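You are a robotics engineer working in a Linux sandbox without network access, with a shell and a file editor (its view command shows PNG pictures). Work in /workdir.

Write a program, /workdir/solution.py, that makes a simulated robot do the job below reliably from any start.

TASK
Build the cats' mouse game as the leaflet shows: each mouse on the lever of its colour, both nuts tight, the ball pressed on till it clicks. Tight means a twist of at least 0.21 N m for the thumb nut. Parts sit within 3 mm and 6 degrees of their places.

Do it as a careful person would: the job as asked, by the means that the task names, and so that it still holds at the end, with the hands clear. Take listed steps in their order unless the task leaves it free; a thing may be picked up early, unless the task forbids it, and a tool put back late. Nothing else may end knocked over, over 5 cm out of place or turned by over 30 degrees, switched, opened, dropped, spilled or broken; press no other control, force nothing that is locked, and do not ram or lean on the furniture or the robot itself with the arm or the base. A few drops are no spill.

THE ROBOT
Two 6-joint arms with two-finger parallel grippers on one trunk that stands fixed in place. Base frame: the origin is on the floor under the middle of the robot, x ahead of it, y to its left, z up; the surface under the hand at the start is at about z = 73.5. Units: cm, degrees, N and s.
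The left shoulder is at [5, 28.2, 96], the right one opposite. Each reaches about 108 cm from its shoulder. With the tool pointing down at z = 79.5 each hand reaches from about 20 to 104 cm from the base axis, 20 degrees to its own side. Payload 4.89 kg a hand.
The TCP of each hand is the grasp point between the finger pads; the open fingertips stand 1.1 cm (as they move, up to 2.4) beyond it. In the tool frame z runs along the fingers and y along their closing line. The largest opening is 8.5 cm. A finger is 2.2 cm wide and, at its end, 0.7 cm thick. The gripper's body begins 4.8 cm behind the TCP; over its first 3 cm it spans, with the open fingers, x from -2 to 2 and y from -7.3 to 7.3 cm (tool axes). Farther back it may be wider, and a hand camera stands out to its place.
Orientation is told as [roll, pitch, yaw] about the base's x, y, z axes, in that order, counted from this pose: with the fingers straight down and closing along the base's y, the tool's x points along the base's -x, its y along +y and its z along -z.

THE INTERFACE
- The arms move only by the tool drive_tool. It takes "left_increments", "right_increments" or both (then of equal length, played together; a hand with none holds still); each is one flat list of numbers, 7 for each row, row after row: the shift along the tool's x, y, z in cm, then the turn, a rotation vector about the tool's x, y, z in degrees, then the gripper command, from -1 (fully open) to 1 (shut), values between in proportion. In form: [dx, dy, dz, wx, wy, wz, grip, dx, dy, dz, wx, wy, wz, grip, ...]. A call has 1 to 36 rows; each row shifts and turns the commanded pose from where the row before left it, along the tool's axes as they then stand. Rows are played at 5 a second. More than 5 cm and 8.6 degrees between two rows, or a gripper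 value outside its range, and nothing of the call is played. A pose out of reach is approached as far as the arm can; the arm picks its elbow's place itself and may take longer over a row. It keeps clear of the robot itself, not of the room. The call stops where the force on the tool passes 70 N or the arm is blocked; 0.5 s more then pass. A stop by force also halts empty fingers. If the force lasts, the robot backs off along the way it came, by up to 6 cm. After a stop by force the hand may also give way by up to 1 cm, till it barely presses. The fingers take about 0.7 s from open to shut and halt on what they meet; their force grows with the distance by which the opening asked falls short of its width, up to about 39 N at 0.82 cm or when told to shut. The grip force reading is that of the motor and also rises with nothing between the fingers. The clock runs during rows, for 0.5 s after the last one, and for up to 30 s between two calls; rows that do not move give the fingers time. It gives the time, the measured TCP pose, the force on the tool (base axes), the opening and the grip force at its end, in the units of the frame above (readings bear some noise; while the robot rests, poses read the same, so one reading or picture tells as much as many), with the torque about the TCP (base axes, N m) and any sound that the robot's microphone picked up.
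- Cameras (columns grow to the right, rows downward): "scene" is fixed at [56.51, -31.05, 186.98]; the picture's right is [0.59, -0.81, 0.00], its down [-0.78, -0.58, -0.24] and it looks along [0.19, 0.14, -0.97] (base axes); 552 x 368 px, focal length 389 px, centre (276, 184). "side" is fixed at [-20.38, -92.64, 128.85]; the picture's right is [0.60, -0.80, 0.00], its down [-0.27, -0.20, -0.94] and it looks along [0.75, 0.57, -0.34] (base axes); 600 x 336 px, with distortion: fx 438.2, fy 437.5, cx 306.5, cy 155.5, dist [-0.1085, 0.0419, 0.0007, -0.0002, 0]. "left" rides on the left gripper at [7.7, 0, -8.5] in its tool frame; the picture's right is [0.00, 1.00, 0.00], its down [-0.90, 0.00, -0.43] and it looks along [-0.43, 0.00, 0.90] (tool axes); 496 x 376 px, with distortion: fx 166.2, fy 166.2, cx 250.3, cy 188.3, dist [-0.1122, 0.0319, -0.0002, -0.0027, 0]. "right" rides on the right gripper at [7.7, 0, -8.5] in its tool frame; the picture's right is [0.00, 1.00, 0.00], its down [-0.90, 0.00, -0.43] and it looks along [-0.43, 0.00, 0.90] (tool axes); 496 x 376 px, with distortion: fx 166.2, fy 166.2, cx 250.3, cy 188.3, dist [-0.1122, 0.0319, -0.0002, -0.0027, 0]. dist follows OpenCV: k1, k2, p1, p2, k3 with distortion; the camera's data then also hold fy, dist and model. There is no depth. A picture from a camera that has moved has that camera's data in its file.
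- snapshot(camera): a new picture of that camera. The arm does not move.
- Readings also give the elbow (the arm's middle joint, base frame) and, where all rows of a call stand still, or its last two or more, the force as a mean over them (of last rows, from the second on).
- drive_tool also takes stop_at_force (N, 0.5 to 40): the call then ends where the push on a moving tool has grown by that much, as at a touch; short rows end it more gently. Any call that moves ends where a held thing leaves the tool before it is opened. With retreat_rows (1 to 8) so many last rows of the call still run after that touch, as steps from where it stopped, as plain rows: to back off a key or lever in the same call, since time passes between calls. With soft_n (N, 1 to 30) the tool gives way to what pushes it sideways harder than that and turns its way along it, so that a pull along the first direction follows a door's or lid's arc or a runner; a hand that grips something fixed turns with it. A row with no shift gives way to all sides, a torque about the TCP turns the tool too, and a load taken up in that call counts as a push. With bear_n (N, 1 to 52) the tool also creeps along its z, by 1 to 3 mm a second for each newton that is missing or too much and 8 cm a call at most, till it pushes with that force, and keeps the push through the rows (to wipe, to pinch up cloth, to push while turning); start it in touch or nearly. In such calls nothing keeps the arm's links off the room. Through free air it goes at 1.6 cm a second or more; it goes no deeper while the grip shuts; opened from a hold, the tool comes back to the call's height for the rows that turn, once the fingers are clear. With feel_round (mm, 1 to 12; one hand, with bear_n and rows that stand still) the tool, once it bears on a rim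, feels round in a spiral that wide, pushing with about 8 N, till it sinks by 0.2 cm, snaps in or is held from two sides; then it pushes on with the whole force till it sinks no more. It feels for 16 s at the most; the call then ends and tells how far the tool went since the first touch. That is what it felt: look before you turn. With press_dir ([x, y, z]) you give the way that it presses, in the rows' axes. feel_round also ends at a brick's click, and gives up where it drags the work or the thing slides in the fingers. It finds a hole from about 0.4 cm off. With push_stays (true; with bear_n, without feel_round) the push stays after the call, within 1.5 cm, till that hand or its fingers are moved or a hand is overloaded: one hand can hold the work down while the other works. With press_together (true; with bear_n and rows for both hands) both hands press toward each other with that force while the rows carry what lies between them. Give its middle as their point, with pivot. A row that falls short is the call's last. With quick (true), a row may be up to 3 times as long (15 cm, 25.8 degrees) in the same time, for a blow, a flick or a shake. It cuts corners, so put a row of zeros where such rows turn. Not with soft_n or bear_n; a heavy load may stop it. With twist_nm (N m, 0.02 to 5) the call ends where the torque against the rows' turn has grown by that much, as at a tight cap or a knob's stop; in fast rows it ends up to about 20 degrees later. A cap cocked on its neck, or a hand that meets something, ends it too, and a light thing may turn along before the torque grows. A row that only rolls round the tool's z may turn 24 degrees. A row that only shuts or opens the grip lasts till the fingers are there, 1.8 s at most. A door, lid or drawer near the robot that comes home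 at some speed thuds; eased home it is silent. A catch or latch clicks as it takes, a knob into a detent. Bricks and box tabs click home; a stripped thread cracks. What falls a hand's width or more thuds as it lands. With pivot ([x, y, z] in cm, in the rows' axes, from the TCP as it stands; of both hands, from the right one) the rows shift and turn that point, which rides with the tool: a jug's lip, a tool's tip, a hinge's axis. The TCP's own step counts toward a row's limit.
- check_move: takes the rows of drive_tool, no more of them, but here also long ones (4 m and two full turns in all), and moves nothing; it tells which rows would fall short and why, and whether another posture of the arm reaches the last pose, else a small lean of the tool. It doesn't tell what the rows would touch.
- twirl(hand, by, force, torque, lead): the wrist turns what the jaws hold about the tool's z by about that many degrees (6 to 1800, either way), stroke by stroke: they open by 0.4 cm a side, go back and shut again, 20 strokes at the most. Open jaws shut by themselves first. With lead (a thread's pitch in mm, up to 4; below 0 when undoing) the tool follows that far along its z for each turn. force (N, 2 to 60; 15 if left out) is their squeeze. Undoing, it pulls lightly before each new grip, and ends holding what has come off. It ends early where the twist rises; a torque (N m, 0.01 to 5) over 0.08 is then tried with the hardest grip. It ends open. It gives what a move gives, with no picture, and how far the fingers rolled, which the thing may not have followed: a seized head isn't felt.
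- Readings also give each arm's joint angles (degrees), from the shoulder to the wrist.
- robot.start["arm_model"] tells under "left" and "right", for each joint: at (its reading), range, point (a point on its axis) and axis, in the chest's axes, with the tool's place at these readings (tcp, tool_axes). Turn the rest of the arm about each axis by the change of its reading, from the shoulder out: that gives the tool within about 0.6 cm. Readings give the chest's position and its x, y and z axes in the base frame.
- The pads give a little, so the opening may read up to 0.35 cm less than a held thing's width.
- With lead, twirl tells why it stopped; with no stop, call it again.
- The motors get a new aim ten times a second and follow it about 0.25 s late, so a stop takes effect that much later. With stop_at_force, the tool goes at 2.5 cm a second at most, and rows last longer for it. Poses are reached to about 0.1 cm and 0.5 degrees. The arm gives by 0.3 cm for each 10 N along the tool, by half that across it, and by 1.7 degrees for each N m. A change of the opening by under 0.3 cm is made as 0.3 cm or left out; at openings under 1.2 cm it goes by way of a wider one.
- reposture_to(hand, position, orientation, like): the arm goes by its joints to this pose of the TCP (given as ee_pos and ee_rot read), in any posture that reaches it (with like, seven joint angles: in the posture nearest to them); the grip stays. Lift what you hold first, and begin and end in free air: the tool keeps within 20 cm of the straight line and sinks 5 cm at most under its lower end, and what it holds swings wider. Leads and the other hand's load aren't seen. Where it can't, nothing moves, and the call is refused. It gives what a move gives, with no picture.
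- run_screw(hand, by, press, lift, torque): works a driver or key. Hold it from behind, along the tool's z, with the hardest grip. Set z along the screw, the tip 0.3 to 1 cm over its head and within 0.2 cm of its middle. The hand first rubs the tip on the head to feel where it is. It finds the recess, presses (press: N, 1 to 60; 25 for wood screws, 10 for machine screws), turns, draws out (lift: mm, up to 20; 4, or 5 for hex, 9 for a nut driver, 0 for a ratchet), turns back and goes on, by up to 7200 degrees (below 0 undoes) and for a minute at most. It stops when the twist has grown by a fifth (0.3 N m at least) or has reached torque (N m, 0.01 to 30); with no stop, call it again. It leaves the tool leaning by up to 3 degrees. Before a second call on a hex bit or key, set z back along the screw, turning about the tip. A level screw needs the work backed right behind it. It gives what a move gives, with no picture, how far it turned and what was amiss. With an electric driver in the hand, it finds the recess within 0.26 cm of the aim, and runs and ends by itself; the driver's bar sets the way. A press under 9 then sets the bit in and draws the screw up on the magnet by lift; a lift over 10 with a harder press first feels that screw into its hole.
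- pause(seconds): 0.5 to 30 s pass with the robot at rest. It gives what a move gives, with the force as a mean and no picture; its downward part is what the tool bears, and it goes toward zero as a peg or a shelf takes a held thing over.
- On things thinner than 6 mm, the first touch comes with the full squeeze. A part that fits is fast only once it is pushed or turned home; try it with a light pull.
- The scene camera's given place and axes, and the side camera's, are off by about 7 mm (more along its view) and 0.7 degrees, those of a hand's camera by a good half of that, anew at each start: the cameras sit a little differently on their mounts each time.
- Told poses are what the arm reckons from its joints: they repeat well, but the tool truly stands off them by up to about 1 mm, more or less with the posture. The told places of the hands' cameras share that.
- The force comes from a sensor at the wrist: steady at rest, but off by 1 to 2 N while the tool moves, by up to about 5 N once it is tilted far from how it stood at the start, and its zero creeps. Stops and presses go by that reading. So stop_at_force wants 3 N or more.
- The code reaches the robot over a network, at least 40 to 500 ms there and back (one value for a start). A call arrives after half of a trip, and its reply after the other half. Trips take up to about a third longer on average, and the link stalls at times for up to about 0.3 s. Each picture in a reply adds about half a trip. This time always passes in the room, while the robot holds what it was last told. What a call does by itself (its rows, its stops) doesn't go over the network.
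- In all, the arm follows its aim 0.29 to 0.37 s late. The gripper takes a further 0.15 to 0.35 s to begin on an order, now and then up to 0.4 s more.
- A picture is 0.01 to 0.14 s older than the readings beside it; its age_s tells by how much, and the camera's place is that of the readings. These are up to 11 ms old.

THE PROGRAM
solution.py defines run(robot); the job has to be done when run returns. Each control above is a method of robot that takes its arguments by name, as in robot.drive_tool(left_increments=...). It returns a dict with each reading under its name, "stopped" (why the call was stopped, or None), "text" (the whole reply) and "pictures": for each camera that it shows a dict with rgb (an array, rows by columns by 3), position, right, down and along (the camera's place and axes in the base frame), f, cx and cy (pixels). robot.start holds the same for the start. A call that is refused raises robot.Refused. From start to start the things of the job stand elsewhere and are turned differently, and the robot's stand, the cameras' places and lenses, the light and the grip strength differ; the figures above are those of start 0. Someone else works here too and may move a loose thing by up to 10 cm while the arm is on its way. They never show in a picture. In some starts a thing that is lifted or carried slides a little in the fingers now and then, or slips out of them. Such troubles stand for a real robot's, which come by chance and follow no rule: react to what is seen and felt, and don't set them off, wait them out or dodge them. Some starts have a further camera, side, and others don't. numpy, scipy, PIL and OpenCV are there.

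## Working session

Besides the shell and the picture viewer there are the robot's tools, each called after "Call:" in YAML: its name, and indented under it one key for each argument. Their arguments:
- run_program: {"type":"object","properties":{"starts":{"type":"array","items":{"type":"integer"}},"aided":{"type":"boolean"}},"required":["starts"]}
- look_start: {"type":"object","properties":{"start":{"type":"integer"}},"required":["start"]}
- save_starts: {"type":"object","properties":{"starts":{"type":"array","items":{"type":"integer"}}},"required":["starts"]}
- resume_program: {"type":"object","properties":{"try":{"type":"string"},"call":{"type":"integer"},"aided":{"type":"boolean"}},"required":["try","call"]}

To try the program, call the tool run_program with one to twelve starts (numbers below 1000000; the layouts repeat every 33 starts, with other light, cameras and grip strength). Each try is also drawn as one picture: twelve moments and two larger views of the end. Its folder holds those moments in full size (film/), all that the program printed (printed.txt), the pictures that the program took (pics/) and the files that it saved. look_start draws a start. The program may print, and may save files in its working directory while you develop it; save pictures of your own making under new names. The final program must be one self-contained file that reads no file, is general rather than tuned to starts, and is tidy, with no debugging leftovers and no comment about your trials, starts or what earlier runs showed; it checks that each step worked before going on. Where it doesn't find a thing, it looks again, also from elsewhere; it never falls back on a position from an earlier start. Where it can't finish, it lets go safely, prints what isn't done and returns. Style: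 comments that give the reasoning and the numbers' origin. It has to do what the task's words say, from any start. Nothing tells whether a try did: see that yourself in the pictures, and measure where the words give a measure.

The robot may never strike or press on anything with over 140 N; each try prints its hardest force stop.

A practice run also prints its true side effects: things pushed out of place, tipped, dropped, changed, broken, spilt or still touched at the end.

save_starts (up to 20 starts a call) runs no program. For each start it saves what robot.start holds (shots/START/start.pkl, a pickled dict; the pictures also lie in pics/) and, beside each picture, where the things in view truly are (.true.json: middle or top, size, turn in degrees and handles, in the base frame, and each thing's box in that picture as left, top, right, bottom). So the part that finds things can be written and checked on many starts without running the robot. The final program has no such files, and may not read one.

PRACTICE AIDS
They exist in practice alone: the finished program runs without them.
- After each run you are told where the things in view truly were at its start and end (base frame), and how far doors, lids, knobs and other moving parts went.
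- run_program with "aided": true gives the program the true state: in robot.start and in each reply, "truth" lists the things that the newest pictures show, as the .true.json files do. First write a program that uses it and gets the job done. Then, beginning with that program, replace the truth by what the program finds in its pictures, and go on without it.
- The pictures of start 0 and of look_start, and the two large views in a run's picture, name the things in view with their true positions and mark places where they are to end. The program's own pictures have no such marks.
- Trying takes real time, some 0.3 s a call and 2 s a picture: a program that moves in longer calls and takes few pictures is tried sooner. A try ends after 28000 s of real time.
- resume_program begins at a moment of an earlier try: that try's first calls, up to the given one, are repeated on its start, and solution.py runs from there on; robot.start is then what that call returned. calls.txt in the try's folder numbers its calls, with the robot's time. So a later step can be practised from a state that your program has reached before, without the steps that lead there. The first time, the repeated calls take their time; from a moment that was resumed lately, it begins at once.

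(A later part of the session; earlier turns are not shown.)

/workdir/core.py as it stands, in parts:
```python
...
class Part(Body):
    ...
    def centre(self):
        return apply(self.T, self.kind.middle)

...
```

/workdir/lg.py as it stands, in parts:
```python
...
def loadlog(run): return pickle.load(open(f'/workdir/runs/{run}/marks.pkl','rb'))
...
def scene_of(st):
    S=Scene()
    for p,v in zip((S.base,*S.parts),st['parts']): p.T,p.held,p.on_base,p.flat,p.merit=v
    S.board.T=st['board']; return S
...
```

View /workdir/tmp/a.png

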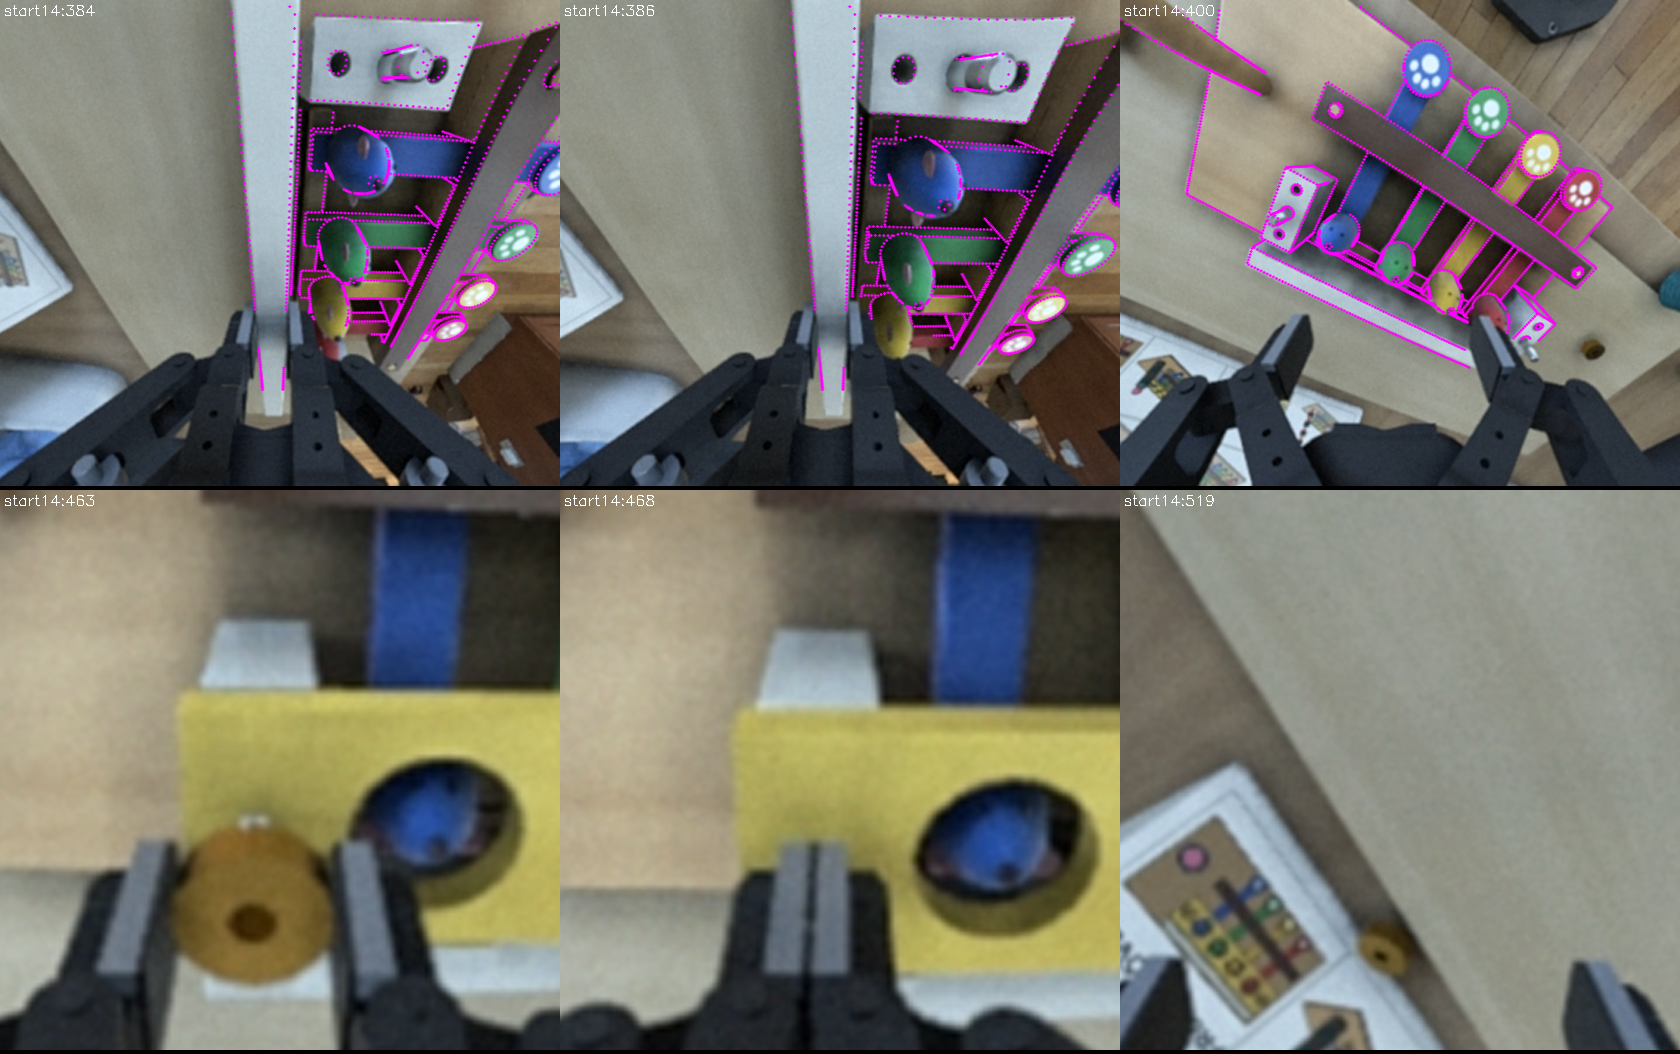

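```bash
cd /workdir && for s in 0 31; do sed -n "/step (.mouse., .yellow/,\$p" runs/016_start$s/log.txt | cut -c1-200 | head -24; echo; done; python3 - <<'EOF'
from lg import *
for run in ('016_start0','016_start31'):
    M,L=loadlog(run); a=[k for k,v in M.items() if v['name']=='step' and v['step'][:2]==('mouse','yellow')][0]
    S=scene_of(M[a]); print([(p.name,None if p.T is None else p.centre.round(1),round(p.merit,2)) for p in S.parts if p.sort in('mouse','drum','nut','ball')])
    print([l[0] for l in L if l[1]=='snapshot' and l[0]>a][:22])
EOF
```

```text
[226] ===== step ('mouse', 'yellow') t=495
[256] base [ 82.16 -18.31  74.4 ] -0.39 [0.71]
[286] base [ 82.16 -18.31  74.4 ] -0.39 [0.71]
[316] base [ 82.16 -18.32  74.39] -0.35 [0.72]
[316] SETBACK the yellow mouse was not found
[320] base [ 82.19 -18.23  74.45] -0.41 [0.7]
[350] base [ 82.15 -18.32  74.4 ] -0.38 [0.71]
[380] base [ 82.12 -18.3   74.41] -0.36 [0.71]
[410] base [ 82.1  -18.29  74.42] -0.21 [0.71]
[410] SETBACK the yellow mouse was not found
[414] base [ 82.19 -18.23  74.46] -0.47 [0.71]
[444] base [ 82.16 -18.3   74.41] -0.35 [0.72]
[474] base [ 82.13 -18.3   74.4 ] -0.2 [0.7]
[504] base [ 82.12 -18.31  74.41] -0.32 [0.71]
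[504] SETBACK the yellow mouse was not found
[508] base [ 82.19 -18.22  74.46] -0.42 [0.71]
[538] base [ 82.15 -18.3   74.4 ] -0.3 [0.71]
[568] base [ 82.16 -18.3   74.39] -0.34 [0.72]
[579] take cheese lid right angles [-0.16  0.23 -0.21] shift [0.   0.   0.01] 0.2deg merit 0.94
[582]    width 5.6 5.6 off [-0.04  0.07  0.03] [-0.14 -0.26  0.11] F [0.  0.7 0.1] None
[584]    set down [-0.   -0.11  0.04] True
[620] base [ 82.13 -18.3   74.39] -0.34 [0.7]
[654] base [ 82.13 -18.31  74.39] -0.26 [0.69]
[665] take cheese lid right angles [-0.21  0.35 -0.3 ] shift [-0.    0.    0.02] 0.3deg merit 0.93

[255] ===== step ('mouse', 'yellow') t=587
[285] base [79.86  1.85 74.44] -0.23 [0.74]
[296] take cheese lid right angles [-0.18  0.08 -0.21] shift [-0.01  0.02  0.02] 0.1deg merit 0.92
[299]    width 5.6 5.6 off [ 0.    0.02 -0.  ] [-0.22 -0.02  0.01] F [-0.4  0.   1.5] None
[301]    set down [-0.01 -0.11  0.07] True
[341] base [79.86  1.86 74.45] -0.23 [0.75]
[345] SETBACK the yellow mouse was not found
[350] base [79.94  1.87 74.48] -0.38 [0.75]
[379] base [79.89  1.84 74.43] -0.28 [0.76]
[409] base [79.92  1.83 74.43] -0.34 [0.76]
[439] base [79.89  1.84 74.45] -0.32 [0.75]
[443] plan yellow mouse [ 80.9  -57.26  76.32] merit 0.46 lean 10 flat False None
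[446] take yellow mouse right angles [  2.77  -7.18 -58.93] shift [ 0.16  0.01 -0.32] 2.8deg merit 0.54
[449]    width 0.0 2.7 off [0.08 0.06 0.33] [ 0.24 -0.19  0.12] F [-1.6 -0.4  7.4] None
[451] SETBACK the yellow mouse was not gripped as planned
[456] base [79.94  1.86 74.49] -0.36 [0.75]
[491] base [79.89  1.84 74.43] -0.22 [0.76]
[502] take cheese lid right angles [-0.35  0.13 15.58] shift [-0.02  0.    0.02] 0.3deg merit 0.94
[505]    width 5.6 5.6 off [0.06 0.1  0.04] [ 0.05 -0.07  0.02] F [-0.1 -0.3  1.4] None
[507]    set down [ 0.08 -0.08  0.07] True
[543] base [79.88  1.84 74.43] -0.32 [0.75]
[573] base [79.86  1.84 74.43] -0.25 [0.75]
[584] take cheese lid right angles [-0.22  0.08 -0.09] shift [-0.02  0.02  0.02] 0.2deg merit 0.92
[587]    width 5.6 5.6 off [0.05 0.01 0.06] [-0.18 -0.02  0.09] F [-0.5  0.   2.6] None

[('teal drum', array([ 63.1, -55.9,  75.5]), np.float64(0.88)), ('teal drum', array([67.5, 36.9, 75.5]), np.float64(0.86)), ('beige drum', array([71.9, 15.8, 76.4]), np.float64(0.83)), ('beige drum', array([ 74.1, -52. ,  76.3]), np.float64(0.83)), ('pink ball', array([ 64.7, -20.3,  74.9]), np.float64(0.89)), ('brass nut', array([ 70.6, -59.9,  75.1]), np.float64(0.91)), ('brass nut', array([79.4, 16.4, 74.7]), np.float64(0.44)), ('red mouse', array([86.7, -6.5, 80.7]), np.float64(0.86)), ('yellow mouse', None, np.float64(0.16)), ('green mouse', array([ 64.2, -48.8,  75.8]), np.float64(0.72)), ('blue mouse', array([79.5, 30.3, 75.7]), np.float64(0.89))]
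[229, 231, 233, 235, 237, 239, 241, 244, 246, 248, 250, 252, 254, 256, 259, 261, 263, 265, 267, 269, 271, 274]
[('teal drum', array([70.3, 35.7, 76.2]), np.float64(0.91)), ('teal drum', array([ 73.2, -22.9,  76.4]), np.float64(0.91)), ('beige drum', array([75.9, 28. , 76.4]), np.float64(0.89)), ('beige drum', array([ 70.4, -38.1,  76.1]), np.float64(0.88)), ('pink ball', array([70.8, 51.9, 76.1]), np.float64(0.84)), ('brass nut', array([ 77.3, -38.5,  75.1]), np.float64(0.92)), ('brass nut', array([69.2, 24.9, 74.1]), np.float64(0.58)), ('red mouse', array([84.5, 14. , 80.6]), np.float64(0.93)), ('yellow mouse', None, np.float64(0.15)), ('green mouse', array([ 81. , -31.8,  76.6]), np.float64(0.85)), ('blue mouse', array([88.4, 46.3, 76.6]), np.float64(0.91))]
[258, 260, 262, 264, 266, 268, 270, 273, 275, 277, 279, 281, 283, 285, 287, 289, 291, 293, 296, 305, 307, 309]
```

```bash
cd /workdir; ls; wc -l src/*.py; cat build.sh exp.sh; ls runs | tail -20; nproc
```

```text
__pycache__
all6.sh
b1.py
b2.py
b3.py
b4.py
b5.py
ba.py
build.sh
core.py
data.py
dims.py
ed.py
exp
exp.sh
geo.py
h1.py
kin.py
leaf.py
lg.py
m1.py
m2.py
m3.py
m4.py
mini.py
o1.py
o2.py
ortho.py
p1.py
p2.py
pics
runs
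s1.py
s2.py
s3.py
s4.py
s5.py
s6.py
s7.py
s8.py
sheet.py
shots
solution.py
src
start0
things.py
tmp
up.py
  180 src/10_geometry.py
  168 src/20_parts.py
  256 src/30_vision.py
  144 src/40_find.py
  224 src/45_scene.py
  114 src/50_arm.py
  208 src/60_plan.py
   19 src/65_steps.py
  229 src/70_hands.py
  258 src/80_build.py
   84 src/99_debug.py
 1884 total
#!/bin/bash
cd /workdir; cat src/*.py > core.py
#!/bin/bash
# exp.sh file : solution.py = core + experiment
cd /workdir && ./build.sh && cat core.py $1 > solution.py && python3 -m py_compile solution.py && wc -l solution.py
008_start25
008_start3
008_start31
008_start4
008_start8
008_start9
009_start2
009_start22
009_start8
010_start2
011_start8
012_start2
012_start8
013_start8
014_start8
015_start8
016_start0
016_start14
016_start31
016_start4
2
```

```bash
cd /workdir; cat src/10_geometry.py src/20_parts.py
```

```text
from collections import namedtuple
from functools import lru_cache
from itertools import product

import cv2
import numpy as np
from scipy.ndimage import gaussian_filter1d
from scipy.spatial import ConvexHull
from scipy.spatial.transform import Rotation

# ----------------------------------------------------------------------------------------------
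# Geometry. Lengths are cm, angles degrees, poses 4 x 4 matrices in the robot's base frame.
# ----------------------------------------------------------------------------------------------

X, Y, Z = np.eye(3)


def unit(v):
    v = np.asarray(v, float)
    return v / (np.linalg.norm(v, axis=-1, keepdims=True) + 1e-12)


def turn(axis, degrees):
    return Rotation.from_rotvec(unit(axis) * np.radians(degrees)).as_matrix()


def pose(at=(0, 0, 0), rot=None):
    T = np.eye(4)
    T[:3, 3] = at
    if rot is not None:
        T[:3, :3] = rot
    return T


def inv(T):
    return pose(-T[:3, :3].T @ T[:3, 3], T[:3, :3].T)


def apply(T, points):
    return np.asarray(points, float) @ T[:3, :3].T + T[:3, 3]


def shifted(T, by):
    return pose(T[:3, 3] + by, T[:3, :3])


def rotvec(R):
    return Rotation.from_matrix(R).as_rotvec(degrees=True)


def turned(T, vector, about):
    """T after a turn (rotation vector in base axes) about a point."""
    R = Rotation.from_rotvec(vector, degrees=True).as_matrix()
    return pose(about + R @ (T[:3, 3] - about), R @ T[:3, :3])


def apart(A, B):
    """Distance and angle between two poses."""
    return np.linalg.norm(A[:3, 3] - B[:3, 3]), np.linalg.norm(rotvec(A[:3, :3].T @ B[:3, :3]))


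def between(A, B, share):
    rot = Rotation.from_rotvec(rotvec(A[:3, :3].T @ B[:3, :3]) * share, degrees=True)
    return pose(A[:3, 3] + share * (B[:3, 3] - A[:3, 3]), A[:3, :3] @ rot.as_matrix())


def angle(a, b):
    return np.degrees(np.arccos(np.clip(unit(a) @ unit(b), -1, 1)))


def heading(T):
    return np.degrees(np.arctan2(T[1, 0], T[0, 0]))


def wrap(degrees, period=360):
    return (degrees + period / 2) % period - period / 2


def swing(a, b):
    """The shortest turn that takes direction a to b."""
    axis = np.cross(a, b)
    return turn(axis if np.linalg.norm(axis) > 1e-9 else np.cross(a, (0.6, 0.8, 0.1)), angle(a, b))


def ring(count):
    a = (np.arange(count) + 0.5) * 2 * np.pi / count
    return np.c_[np.cos(a), np.sin(a), np.zeros(count)]


def spaced(low, high, step):
    count = max(1, int(round((high - low) / step + 1e-3)))
    return low + (np.arange(count) + 0.5) * (high - low) / count


class Shape:
    """A rigid body made of convex solids, with the points that a picture of it is matched by.

    edges: rows of point, tangent, normals of the two faces that meet there, weight, own colour?
    skin:  rows of point, normal, weight, own colour?; on round faces, where outlines may fall
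    """

    STEP = 0.25

    def __init__(self):
        self.edges, self.skin = np.zeros((0, 14)), np.zeros((0, 8))
        self.solids, self.corners, self.holes, self.cloud = [], [], [], np.zeros((0, 3))

    def _edge(self, points, tangents, first, second, weight, own):
        n = len(points)
        columns = [np.broadcast_to(c, (n, 3)) for c in (points, tangents, first, second)]
        self.edges = np.r_[self.edges, np.c_[(*columns, np.full(n, weight), np.full(n, own))]]

    def solid(self, corners):
        """A convex solid that hides and obstructs, given by its corners."""
        corners = np.asarray(corners, float)
        planes = np.unique(np.round(ConvexHull(corners).equations, 5) + 0.0, axis=0)
        middle = (corners.max(0) + corners.min(0)) / 2
        self.corners.append(corners)
        self.solids.append((planes, middle, np.linalg.norm(corners - middle, axis=1).max()))
        return self

    def box(self, x, y, z, weight=1.0, own=True, foot=1.0):
        """foot weighs the lower edges, which may lie in a contact shadow or be no edges at all."""
        span, axes = np.array([x, y, z], float), np.eye(3)
        for k in range(3):
            a, b = (k + 1) % 3, (k + 2) % 3
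            along = spaced(*span[k], self.STEP)[:, None] * axes[k]
            for i in (0, 1):
                for j in (0, 1):
                    low = (a == 2 and i == 0) or (b == 2 and j == 0)
                    self._edge(along + span[a, i] * axes[a] + span[b, j] * axes[b], axes[k],
                               (2 * i - 1) * axes[a], (2 * j - 1) * axes[b],
                               weight * (foot if low else 1), own)
        ticks = [np.linspace(*s, int(np.ceil((s[1] - s[0]) / 0.6)) + 1) for s in span]
        grid = np.stack(np.meshgrid(*ticks), -1).reshape(-1, 3)
        self.cloud = np.r_[self.cloud, grid[np.isclose(grid[..., None], span).any((1, 2))]]
        return self.solid([(i, j, k) for i in x for j in y for k in z])

    def lathe(self, profile, place=np.eye(4), weight=1.0, own=True, foot=1.0):
        """A convex body of revolution about the z of place; profile: (radius, z) from below."""
        profile = np.array(profile, float)
        R, around = place[:3, :3], ring(64)
        outline = np.r_[[[0, profile[0, 1]]], profile, [[0, profile[-1, 1]]]]
        normals = unit(np.diff(outline, axis=0)[:, ::-1] * (1, -1))
        for k, (r, z) in enumerate(profile):
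            if r > 0.15 and normals[k] @ normals[k + 1] < 0.8:
                out = ring(int(round(2 * np.pi * r / self.STEP)))
                faces = [(n[0] * out + n[1] * Z) @ R.T for n in normals[k:k + 2]]
                self._edge(apply(place, r * out + z * Z), np.cross(Z, out) @ R.T, *faces,
                           weight * (foot if k == 0 else 1), own)
        for a, b, n in zip(profile, profile[1:], normals[1:]):
            length = np.linalg.norm(b - a)
            for s in spaced(0, 1, self.STEP / length):
                r, z = a + s * (b - a)
                rows = np.c_[apply(place, r * around + z * Z), (n[0] * around + n[1] * Z) @ R.T,
                             np.full(64, weight), np.full(64, own)]
                self.skin = np.r_[self.skin, rows]
        for a, b in zip(outline, outline[1:]):
            for s in np.linspace(0, 1, int(np.linalg.norm(b - a) / 0.6) + 2)[1:]:
                r, z = a + s * (b - a)
                self.cloud = np.r_[self.cloud, apply(place, r * ring(int(r * 9) + 5) + z * Z)]
        return self.solid(apply(place, np.vstack([r * ring(12) + z * Z for r, z in profile])))

    def hole(self, at, radius, side=1, weight=1.0):
        """The rim of an upright hole in a face that looks up (side 1) or down (-1)."""
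        out = ring(int(round(2 * np.pi * radius / self.STEP * 1.5)))
        self._edge(at + radius * out, np.cross(Z, out), side * Z, side * Z, weight, False)
        self.holes.append((np.array(at, float), radius, side))
        return self

    def squeezed(self, share):
        """The shape with that share of its size along y."""
        new, scale = Shape(), np.array((1, share, 1))
        edges, skin = self.edges, self.skin
        new.edges = np.c_[edges[:, :3] * scale, unit(edges[:, 3:6] * scale),
                          unit(edges[:, 6:9] / scale), unit(edges[:, 9:12] / scale), edges[:, 12:]]
        new.skin = np.c_[skin[:, :3] * scale, unit(skin[:, 3:6] / scale), skin[:, 6:]]
        for corners in self.corners:
            new.solid(corners * scale)
        return new
# ----------------------------------------------------------------------------------------------
# The hand and the parts, as measured in close-up pictures. Edges are bevelled, so the sizes that
# match the pictures are some 0.04 cm under the round figures.
# ----------------------------------------------------------------------------------------------


def finger_reach(opening):
    """How far the fingertips stand beyond the TCP: they swing on links, out as they close.
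    Measured by touching the table at these openings."""
    return np.interp(opening, (0, 0.9, 2.1, 3.4, 5.1, 6.85, 7.7, 8.5),
                     (2.36, 2.38, 2.35, 2.26, 2.02, 1.64, 1.38, 1.06))


def gripper(opening):
    return _gripper(round(float(opening), 1))


@lru_cache(maxsize=None)
def _gripper(opening):
    """The hand in the tool frame. Its first two solids are the fingers."""
    half, tip = opening / 2, finger_reach(opening)
    hand = Shape()
    finger = [(half, tip), (half + 0.72, tip), (half + 1.3, tip - 3.8), (half, tip - 3.8)]
    links = [(half + 0.2, tip - 3.8), (half + 1.3, tip - 3.5), (half + 3.0, tip - 4.2),
             (7.0, np.interp(opening, (0, 8.5), (-6.2, -8.8))), (4, -9), (0.6, -9), (0.6, -5.5)]
    for section, width in (finger, 1.1), (links, 1.95):
        for s in (-1, 1):
            hand.solid([(x, s * y, z) for x in (-width, width) for y, z in section])
    hand.solid([(x, y, z) for x in (-2, 2) for y in (-3.3, 3.3) for z in (-4.8, -9)])  # palm
    return hand


# What lies behind the camera's view: the gripper's body, its plug box, the camera on its stalk.
HAND_BACK = Shape().solid(np.vstack([3.9 * ring(10) + z * Z for z in (-8.7, -20)]))
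HAND_BACK.solid([(x, y, z) for x in (-5.7, -3) for y in (-1.3, 1.3) for z in (-8, -12)])
HAND_BACK.solid([(x, y, z) for y in (-1.6, 1.6) for x, z in [
    (6.6, -8.6), (9.3, -7.9), (10.3, -10.7), (7.6, -11.6), (3.5, -12.3), (3.5, -11)]])

# Places on the base: x points away from the paws, y from the post to the red lever, and the
# origin is under the middle of the plate.
PLATE = 1.4  # its thickness
MIDDLE = 4.5  # y of the middle of the four lanes
LANES = {"red": 12.0, "yellow": 7.0, "green": 2.0, "blue": -3.0}  # the leaflet's order
AXLE_X, STUD_X, WALL_X = -3.0, 4.5, 8.6
ENDS = (MIDDLE + 11.3, MIDDLE - 11.3)  # y of the keeper's pegs and of the studs
POST = (-2.0, -14.0)


def base_shape():
    base = Shape().box((-9.95, 9.95), (-18, 18), (0, PLATE - 0.2), foot=0.3)  # well rounded
    bearings = [(-1.37, 1.37), (3.63, 6.37), (-6.37, -3.63), (8.64, 12.47), (-12.47, -8.64)]
    for span in np.add(bearings, MIDDLE):
        for cheek in (-1.2, -0.43), (0.43, 1.2):
            base.box(np.add(cheek, AXLE_X), span, (PLATE, 4.53), foot=0)
    for y, out in zip(ENDS, (1, -1)):
        base.lathe([(0.36, 4.5), (0.36, 6.05)], pose((AXLE_X, y, 0)), foot=0)
        base.lathe([(0.36, PLATE), (0.36, 9.12)], pose((STUD_X, y, 0)), foot=0)
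        for x in (-1.8, 1.8):
            base.lathe([(0.22, PLATE), (0.22, 2.1)], pose((STUD_X + x, y, 0)), foot=0)
        base.box((7.72, 9.46), sorted((y + 1.3 * out, y + 1.8 * out)), (PLATE, 2.1), foot=0)
    base.box((5.4, 6.6), (MIDDLE - 9.5, MIDDLE + 9.5), (PLATE, 2.73), foot=0)  # the levers' rest
    base.box((7.15, 7.72), (MIDDLE - 9.5, MIDDLE + 9.5), (PLATE, 2.1), foot=0)
    base.box((9.46, 10.0), (MIDDLE - 13.1, MIDDLE + 13.1), (PLATE, 2.1), foot=0)
    base.lathe([(0.8, PLATE), (0.8, 17.3)], pose((*POST, 0)), foot=0)
    return base.lathe([(0.41, 17.3), (0.41, 18.65)], pose((*POST, 0)), foot=0)


def lever_shape():
    """The paw is at -x, the mouse's peg at +x."""
    lever = Shape().box((-8.05, 8.22), (-1, 1), (0, 1.03), foot=0.3)
    lever.lathe([(1.57, 1.03), (1.57, 1.53)], pose((-6.68, 0, 0)))
    lever.lathe([(0.36, 1.03), (0.36, 2.55)], pose((6.2, 0, 0)), own=False, foot=0)
    return lever.lathe([(0.27, -2.05), (0.27, 2.05)], pose((-1.3, 0, 0.65), turn(X, 90)), own=False)


def slab(x, y, z, holes=()):
    """A box with its origin in the middle and through holes given as (x, y, radius)."""
    shape = Shape().box((-x / 2, x / 2), (-y / 2, y / 2), (-z / 2, z / 2), foot=0.3)
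    for hx, hy, radius in holes:
        for side in (1, -1):
            shape.hole((hx, hy, side * z / 2), radius, side)
    return shape


def washer(radius, height, bore):
    shape = Shape().lathe([(radius, -height / 2), (radius, height / 2)], foot=0.3)
    return shape.hole((0, 0, height / 2), bore).hole((0, 0, -height / 2), bore, -1)


# Points on a mouse's ears and eyes. It looks along -x, at the paw of its lever.
EARS = np.array([(0.5, side * y, z) for side in (1, -1)
                 for y, z in ((1.05, 3.65), (1.1, 3.4), (1.3, 3.5), (1.3, 3.2))])
EYES = np.array([(-0.88, side * 0.41, 3.59) for side in (1, -1)])


def mouse_shape():
    return Shape().lathe([(1.33, 0), (1.35, 1.2), (1.35, 2.2), (1.2, 2.8), (0.98, 3.4), (0.75, 3.9),
                          (0.45, 4.3), (0.2, 4.5)], foot=0.3).hole((0, 0, 0), 0.45, -1)


def ball_shape():
    """The origin is the ball's centre; the collar points to -z."""
    a = np.radians(np.linspace(-42, 90, 13))
    ball = Shape().lathe(1.99 * np.c_[np.cos(a), np.sin(a)], foot=0)
    return ball.lathe([(1.32, -2.84), (1.32, -1.4)], own=False).hole((0, 0, -2.84), 0.45, -1)


class Kind:
    """What all parts of one sort share.

    same:  the turns that leave it looking and fitting as before
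    rests: the ways it can lie on a flat top, the way it is built in first: its turn, and the
           height at which its outline is sharpest from above
    grips: point and direction of each line along which the fingers may close, and the width there
    depths: how far past that line the fingertips may go
    give:  how much narrower it may become in the grip
    """

    def __init__(self, shape, same, rests, grips, depths, round_=False, give=0.0):
        self.shape, self.grips, self.depths = shape, grips, depths
        self.round, self.give = round_, give
        self.middle = (shape.cloud.min(0) + shape.cloud.max(0)) / 2
        self.size = np.linalg.norm(shape.cloud, axis=1).max()
        self.same = np.array([pose(rot=R) for R in same])
        self.rests = [(pose((0, 0, -(shape.cloud @ R[2]).min()), R), level) for R, level in rests]


LEVEL = np.eye(3)
HALF_TURNS = [LEVEL, turn(X, 180), turn(Y, 180), turn(Z, 180)]
SPINS = [turn(Z, a) for a in range(0, 360, 15)]
FLIPS_AND_SPINS = SPINS + [R @ turn(X, 180) for R in SPINS]

THIN = (-0.2, 0, 0.15, 0.3, 0.4)  # a flat part leaves the fingertips little room over the table

KINDS = {
    "base": Kind(base_shape(), [LEVEL], [(LEVEL, PLATE)],
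                 [((AXLE_X, MIDDLE - 5, 3.6), *way) for way in ((Y, 2.75), (X, 2.4))], (0.5, 1.0)),
    "lever": Kind(lever_shape(), [LEVEL], [(LEVEL, 1.1)],
                  [((x, 0, 0.52), Y, 2.0) for x in (2.2, 4.0, -3.7)], THIN),
    "keeper": Kind(slab(2.36, 24.94, 1.16, [(0, y, 0.45) for y in (-11.3, 11.3)]), HALF_TURNS,
                   [(LEVEL, 1.2)], [((0, y, 0), X, 2.4) for y in (0, 5, -5)], THIN),
    "mouse": Kind(mouse_shape(), [LEVEL], [(LEVEL, 2.2), (turn(Y, 92), 1.5)],
                  [((0, 0, 1.5), R[1], 2.7) for R in SPINS[:12]], (0.3, 0.6, 1.0), round_=True),
    "block": Kind(slab(5.54, 2.38, 5.44, [(0, 0, 0.43), (-1.8, 0, 0.33), (1.8, 0, 0.33)]),
                  HALF_TURNS, [(LEVEL, 5.5), (turn(X, 90), 2.4), (turn(Y, 90), 5.6)],
                  [((0, 0, 0), X, 5.6), ((0, 0, 0), Y, 2.4)], (-0.6, -0.3, 0, 0.3)),
    "wall": Kind(slab(1.55, 24.8, 5.47), HALF_TURNS, [(LEVEL, 5.5), (turn(Y, 90), 1.6)],
                 [((0, y, 1.5), X, 1.6) for y in (0, 3, -3, 6, -6)], (0, 0.5, 1.0)),
    "lid": Kind(slab(5.58, 25.58, 1.16, [(0, y, 1.81) for y in (-7.5, -2.5, 2.5, 7.5)]
                     + [(0, y, 0.42) for y in (-11.3, 11.3)]), HALF_TURNS,
                [(LEVEL, 1.2)], [((0, y, 0), X, 5.6) for y in (0, 5, -5)], THIN),
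    "nut": Kind(washer(1.36, 1.3, 0.38), FLIPS_AND_SPINS, [(LEVEL, 1.3)], [((0, 0, 0), Y, 2.8)],
                THIN, round_=True),
    "drum": Kind(washer(2.55, 3.93, 0.84), FLIPS_AND_SPINS, [(LEVEL, 4.0), (turn(Y, 90), 3.0)],
                 [((0, 0, 0), Y, 5.2)], (0.4, 0.8, 1.2), round_=True),
    # Lying, the ball leans on its collar's rim: 2.84 cos 75 + 1.32 sin 75 is its radius.
    "ball": Kind(ball_shape(), SPINS, [(LEVEL, 3.0), (turn(Y, 75), 2.2)], [((0, 0, 0), Y, 4.0)],
                 (0.8, 1.1, 1.4), round_=True, give=1.7),
}

# Colours as ln(red / green), ln(green / blue) and ln(brightness), less those of the wood around.
COLOURS = {
    "red": (0.7, -0.14, -0.4), "yellow": (0.04, 0.52, 0.05), "green": (-0.68, 0.28, -0.35),
    "blue": (-0.5, -0.66, -0.35), "teal": (-0.68, -0.23, -0.3), "beige": (-0.01, 0.09, 0.06),
    "white": (-0.12, -0.16, 0.45), "brown": (0.12, 0.0, -0.56), "cheese": (-0.01, 0.37, 0.19),
    "brass": (0.08, 0.4, -0.35), "pink": (0.25, -0.3, 0.1), "beech": (0.04, 0.04, 0.07),
    "ear": (0.12, -0.28, 0.2),
}
```

```bash
cd /workdir; cat src/30_vision.py
```

```text
# ----------------------------------------------------------------------------------------------
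# Vision: shapes are laid on the edges in the hand cameras' pictures.
# ----------------------------------------------------------------------------------------------

# The camera in the tool frame, as the robot tells it (mean of its readings).
MOUNT = pose((7.674, 0, -8.425), turn(Y, -25.48) @ turn(Z, 90))


class Camera:
    """A hand's camera. It sits about 4 mm and 0.4 degrees off the told mount; error holds that."""

    def __init__(self):
        self.error, self.woods = np.zeros(6), []

    @property
    def mount(self):
        return MOUNT @ pose(self.error[:3], Rotation.from_rotvec(self.error[3:], True).as_matrix())


class View:
    """One picture of a hand camera, with the tool's pose and opening at that time."""

    def __init__(self, picture, camera, opening):
        self.camera, self.opening = camera, opening
        axes = np.array([picture["right"], picture["down"], picture["along"]], float).T
        told = pose(picture["position"], Rotation.from_matrix(axes).as_matrix())
        self.tool = told @ inv(MOUNT)
        self.error = np.zeros(6)  # the arm's own error at this pose
        self.focal = np.array([picture["f"], picture.get("fy", picture["f"])])
        self.centre = np.array([picture["cx"], picture["cy"]])
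        self.dist = np.array(picture.get("dist", np.zeros(5)), float)
        self.rgb = np.asarray(picture["rgb"])
        self.size = np.array(self.rgb.shape[1::-1])
        # Brightness and two colour differences. Colour counts for more: shadows have none.
        mix = np.array([[0.33, 0.33, 0.33], [1.1, -1.1, 0], [0.4, 0.4, -0.8]], np.float32)
        self.tones = cv2.transform(self.rgb.astype(np.float32), mix)
        self.clear = np.ones(self.rgb.shape[:2], np.float32)  # where the hand is not in the way
        for corners in gripper(opening).corners:
            hull = cv2.convexHull(self.pixels(apply(inv(MOUNT), corners)).astype(np.int32))
            cv2.fillConvexPoly(self.clear, hull, 0)
        self.clear = cv2.erode(self.clear, np.ones((9, 9)), borderValue=0)
        # Most of the work area is bare wood: it tells the exposure and the camera's colour cast.
        logs = cv2.transform(np.log(self.rgb.astype(np.float32) + 8),
                             np.array([[1, -1, 0], [0, 1, -1], [1 / 3] * 3], np.float32))
        spots = self.project(np.mgrid[66:101, -55:56, 74:75].reshape(3, -1).T)
        spots = spots[sample(self.clear, spots) > 0.5]
        if len(spots) > 100 or not camera.woods:
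            camera.woods.append(np.median(sample(logs, spots), axis=0))
        wood = camera.woods[-1]
        self.colours = logs - np.r_[np.median(camera.woods, axis=0)[:2], wood[2]].astype(np.float32)

    @property
    def true_tool(self):
        return shifted(turned(self.tool, self.error[3:], self.tool[:3, 3]), self.error[:3])

    @property
    def eye(self):
        return self.true_tool @ self.camera.mount

    def pixels(self, local):
        """Pixels of points given in the camera's frame."""
        k1, k2, p1, p2, k3 = self.dist
        flat = np.clip(local[..., :2] / np.maximum(local[..., 2:], 0.5), -3, 3)
        x, y = flat[..., 0], flat[..., 1]
        r2 = x * x + y * y
        gain = 1 + r2 * (k1 + r2 * (k2 + r2 * k3))
        bent = np.stack([x * gain + 2 * p1 * x * y + p2 * (r2 + 2 * x * x),
                         y * gain + p1 * (r2 + 2 * y * y) + 2 * p2 * x * y], -1)
        return bent * self.focal + self.centre

    def project(self, points):
        return self.pixels(apply(inv(self.eye), points))

    def rays(self, pixels):
        K = np.array([[self.focal[0], 0, self.centre[0]], [0, self.focal[1], self.centre[1]],
                      [0, 0, 1]])
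        flat = cv2.undistortPointsIter(np.reshape(pixels, (-1, 1, 2)).astype(float), K, self.dist,
                                       None, None, (3, 30, 1e-6)).reshape(-1, 2)
        return unit(np.c_[flat, np.ones(len(flat))]) @ self.eye[:3, :3].T

    def inside(self, pixels, margin=4):
        return np.all((pixels > margin) & (pixels < self.size - 1 - margin), axis=-1)


def sample(image, pixels):
    flat = np.asarray(pixels, np.float32).reshape(-1, 2)
    rows = np.pad(flat, ((0, -len(flat) % 256), (0, 0))).reshape(-1, 256, 2)
    if not len(rows):
        return np.zeros(pixels.shape[:-1] + image.shape[2:], np.float32)
    values = cv2.remap(image, rows, None, cv2.INTER_LINEAR, borderMode=cv2.BORDER_REPLICATE)
    return values.reshape(-1, *image.shape[2:])[:len(flat)].reshape(
        pixels.shape[:-1] + image.shape[2:])


def hidden(points, eye, shape, T, grow):
    """Which points the shape at pose T, grown by so much, hides from the eye."""
    points, eye = apply(inv(T), points), apply(inv(T), eye)
    sight = eye - points
    length = np.maximum(np.sum(sight * sight, 1), 1e-9)
    result = np.zeros(len(points), bool)
    for planes, middle, radius in shape.solids:
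        nearest = np.clip(np.sum((middle - points) * sight, 1) / length, 0, 1)
        miss = points + nearest[:, None] * sight - middle
        k = np.flatnonzero((np.sum(miss * miss, 1) < (radius + max(grow, 0)) ** 2) & ~result)
        if len(k):
            height = points[k] @ planes[:, :3].T + planes[:, 3] - grow
            rate = sight[k] @ planes[:, :3].T + 1e-12
            cut = -height / rate
            enter = np.maximum(np.where(rate < 0, cut, 0).max(1), 0)
            result[k] = enter < np.minimum(np.where(rate > 0, cut, 1).min(1), 1)
    return result


class Body:
    """A shape at a pose: in the base frame, or in the tool frame while `held`.

    slack is how far off the pose may be: along x, y, z (cm), then about them (degrees).
    """

    def __init__(self, shape, T, slack=(1, 1, 1, 10, 10, 10), held=False, part=None):
        self.shape, self.T, self.slack, self.held = shape, T, np.array(slack, float), held
        self.part = part  # the part that this is a trial of
        self.support, self.seen, self.doubt = 0.0, 0, self.slack

    def pose_in(self, view):
        return view.true_tool @ self.T if self.held else self.T


def outline(body, view, others):
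    """The body's edge points that the view can see: rows of point and tangent (in the body's
    frame), weight, and 1 or -1 where the body's colour ends on the tangent's one or other side."""
    T = body.pose_in(view)
    eye = view.eye[:3, 3]
    own_eye = apply(inv(T), eye)
    edges, skin = body.shape.edges, body.shape.skin
    sight = unit(own_eye - edges[:, :3])
    first, second = np.sum(edges[:, 6:9] * sight, 1), np.sum(edges[:, 9:12] * sight, 1)
    outward = np.sign(np.sum(np.cross(edges[:, 3:6], sight) * (edges[:, 6:9] + edges[:, 9:12]), 1))
    rim = np.minimum(first, second) < 0
    rows = np.c_[edges[:, :6], edges[:, 12], outward * rim * edges[:, 13]]
    # A face seen almost edge on merges with its neighbour, so its inner edge is left out.
    rows = rows[(np.maximum(first, second) > 0.02) & (rim | (np.minimum(first, second) > 0.12))
                & (edges[:, 12] > 0) & (np.abs(np.sum(edges[:, 3:6] * sight, 1)) < 0.96)]
    sight = unit(own_eye - skin[:, :3])
    grazing = (np.abs(np.sum(skin[:, 3:6] * sight, 1)) < 0.05) & (skin[:, 6] > 0)
    skin, sight = skin[grazing], sight[grazing]
    rows = np.r_[rows, np.c_[skin[:, :3], unit(np.cross(sight, skin[:, 3:6])), skin[:, 6:8]]]
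    points = apply(T, rows[:, :3])
    local = apply(inv(view.eye), points)
    keep = view.inside(view.pixels(local)) & (local[:, 2] > 2)
    rows, points = rows[keep], points[keep]
    covers = [(body.shape, T, -0.04), (gripper(view.opening), view.true_tool, 0.1)]
    covers += [(o.shape, o.pose_in(view), 0.05) for o in others if o is not body]
    for cover in covers:
        keep = ~hidden(points, eye, *cover)
        rows, points = rows[keep], points[keep]
    return rows


class Trace:
    """The edges that one view shows along the normals of one body's outline."""

    def __init__(self, body, view, rows, reach):
        self.body, self.view, self.rows = body, view, rows
        T = body.pose_in(view)
        points, tangents = apply(T, rows[:, :3]), rows[:, 3:6] @ T[:3, :3].T
        self.pixels = view.project(points)
        along = (view.project(points + 0.01 * tangents) - self.pixels) * 100
        # Points closer together than two pixels tell the same thing twice.
        self.weight = rows[:, 6] * np.minimum(np.linalg.norm(along, axis=1) * Shape.STEP / 2, 1)
        along = unit(along)
        self.normal = np.c_[-along[:, 1], along[:, 0]]
        offsets = np.arange(-reach - 1, reach + 1.01, 0.5)
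        line = self.pixels[:, None] + offsets[:, None] * self.normal[:, None]
        profile = sum(sample(view.tones, line + s * along[:, None]) for s in (-1.2, 0, 1.2)) / 3
        slope = np.linalg.norm(profile[:, 3:] - profile[:, :-3], axis=2) / 1.5
        left, mid, right = slope[:, :-2], slope[:, 1:-1], slope[:, 2:]
        peaks = np.where((mid > left) & (mid >= right), mid, 0)
        best = np.argsort(-peaks, axis=1)[:, :4]
        left, mid, right, peak = (np.take_along_axis(a, best, 1) for a in (left, mid, right, peaks))
        fine = 0.5 * (left - right) / np.minimum(left - 2 * mid + right, -1e-6)
        self.offsets = offsets[best] + 1.25 + 0.5 * np.clip(fine, -1, 1)
        # Grain alone gives slopes of 1 to 2 levels a pixel. Of two edges the stronger is likelier.
        self.strength = peak ** 4 / (peak ** 4 + 2.5 ** 4) * np.sqrt(peak / (peak[:, :1] + 1e-6))

    def residuals(self, blur):
        """How far each point is from its edge (px), its weight, and the derivative by the point."""
        points = apply(self.body.pose_in(self.view), self.rows[:, :3])
        moved = self.view.project(points[:, None] + np.r_[np.zeros((1, 3)), np.eye(3) * 1e-3])
        across = np.sum((moved - self.pixels[:, None]) * self.normal[:, None], 2)
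        gaps = self.offsets - across[:, :1]
        likely = self.strength * np.exp(-0.5 * (gaps / blur) ** 2)
        total = likely.sum(1) + 1e-12
        self.match = likely.max(1)
        return (np.sum(likely * gaps, 1) / total, self.weight * total / (total + 0.15), points,
                (across[:, 1:] - across[:, :1]) * 1e3)


# How far a told pose may be off from picture to picture, and a camera from its told mount.
ARM_SLACK = np.array([0.03, 0.03, 0.03, 0.06, 0.06, 0.06])
MOUNT_SLACK = np.array([0.35, 0.35, 0.7, 0.4, 0.4, 0.4])


def fit(bodies, views, others=(), blurs=(3, 1.5, 0.8), cameras=()):
    """Lays the bodies on the views' edges by robust least squares, from coarse to fine.

    `others` only hide things. The views' errors are fitted along, and those of `cameras`.
    Leaves in each body the share of its outline that met an edge and the doubt that remains.
    """
    unknowns = [*bodies, *views, *cameras]
    column = {id(u): np.arange(6) + 6 * k for k, u in enumerate(unknowns)}
    slack = np.concatenate([b.slack for b in bodies] + [ARM_SLACK] * len(views)
                           + [MOUNT_SLACK] * len(cameras))
    gone = np.concatenate([np.zeros(6 * len(bodies))] + [u.error for u in (*views, *cameras)])
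    scene = [*bodies, *(o for o in others if not any(o is b for b in bodies))]

    def motion(points, slope, about, axes=np.eye(3)):
        return np.c_[slope @ axes, np.radians(np.cross(points - about, slope)) @ axes]

    for blur in blurs:
        traces = [Trace(b, v, outline(b, v, scene), np.ceil(2 * blur + 1))
                  for b in bodies for v in views]
        traces = [t for t in traces if len(t.rows) > 3]
        for _ in range(4):
            normal, pull = np.diag(slack ** -2.0), -gone / slack ** 2
            for trace in traces:
                body, view = trace.body, trace.view
                gap, weight, points, slope = trace.residuals(blur)
                frame = view.true_tool[:3, :3] if body.held else np.eye(3)
                blocks = {id(body): motion(points, slope, body.pose_in(view)[:3, 3], frame)}
                if not body.held:
                    blocks[id(view)] = -motion(points, slope, view.true_tool[:3, 3])
                if id(view.camera) in column:
                    blocks[id(view.camera)] = -motion(points, slope, view.eye[:3, 3],
                                                      view.eye[:3, :3])
                k = np.concatenate([column[key] for key in blocks])
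                J = np.hstack(list(blocks.values()))
                weighted = J.T * weight / max(blur, 0.8) ** 2
                normal[np.ix_(k, k)] += weighted @ J
                pull[k] += weighted @ gap
            step = np.linalg.solve(normal, pull)
            gone += step
            for body in bodies:
                s = step[column[id(body)]]
                body.T = shifted(turned(body.T, s[3:], body.T[:3, 3]), s[:3])
            for thing in (*views, *cameras):
                thing.error = gone[column[id(thing)]]
    doubt = np.sqrt(np.diag(np.linalg.inv(normal)))
    for body in bodies:
        own = [t for t in traces if t.body is body]
        body.seen = sum(t.weight.sum() for t in own)
        body.support = sum(t.weight @ t.match for t in own) / max(body.seen, 1e-6)
        body.doubt = doubt[column[id(body)]]
    return traces
```

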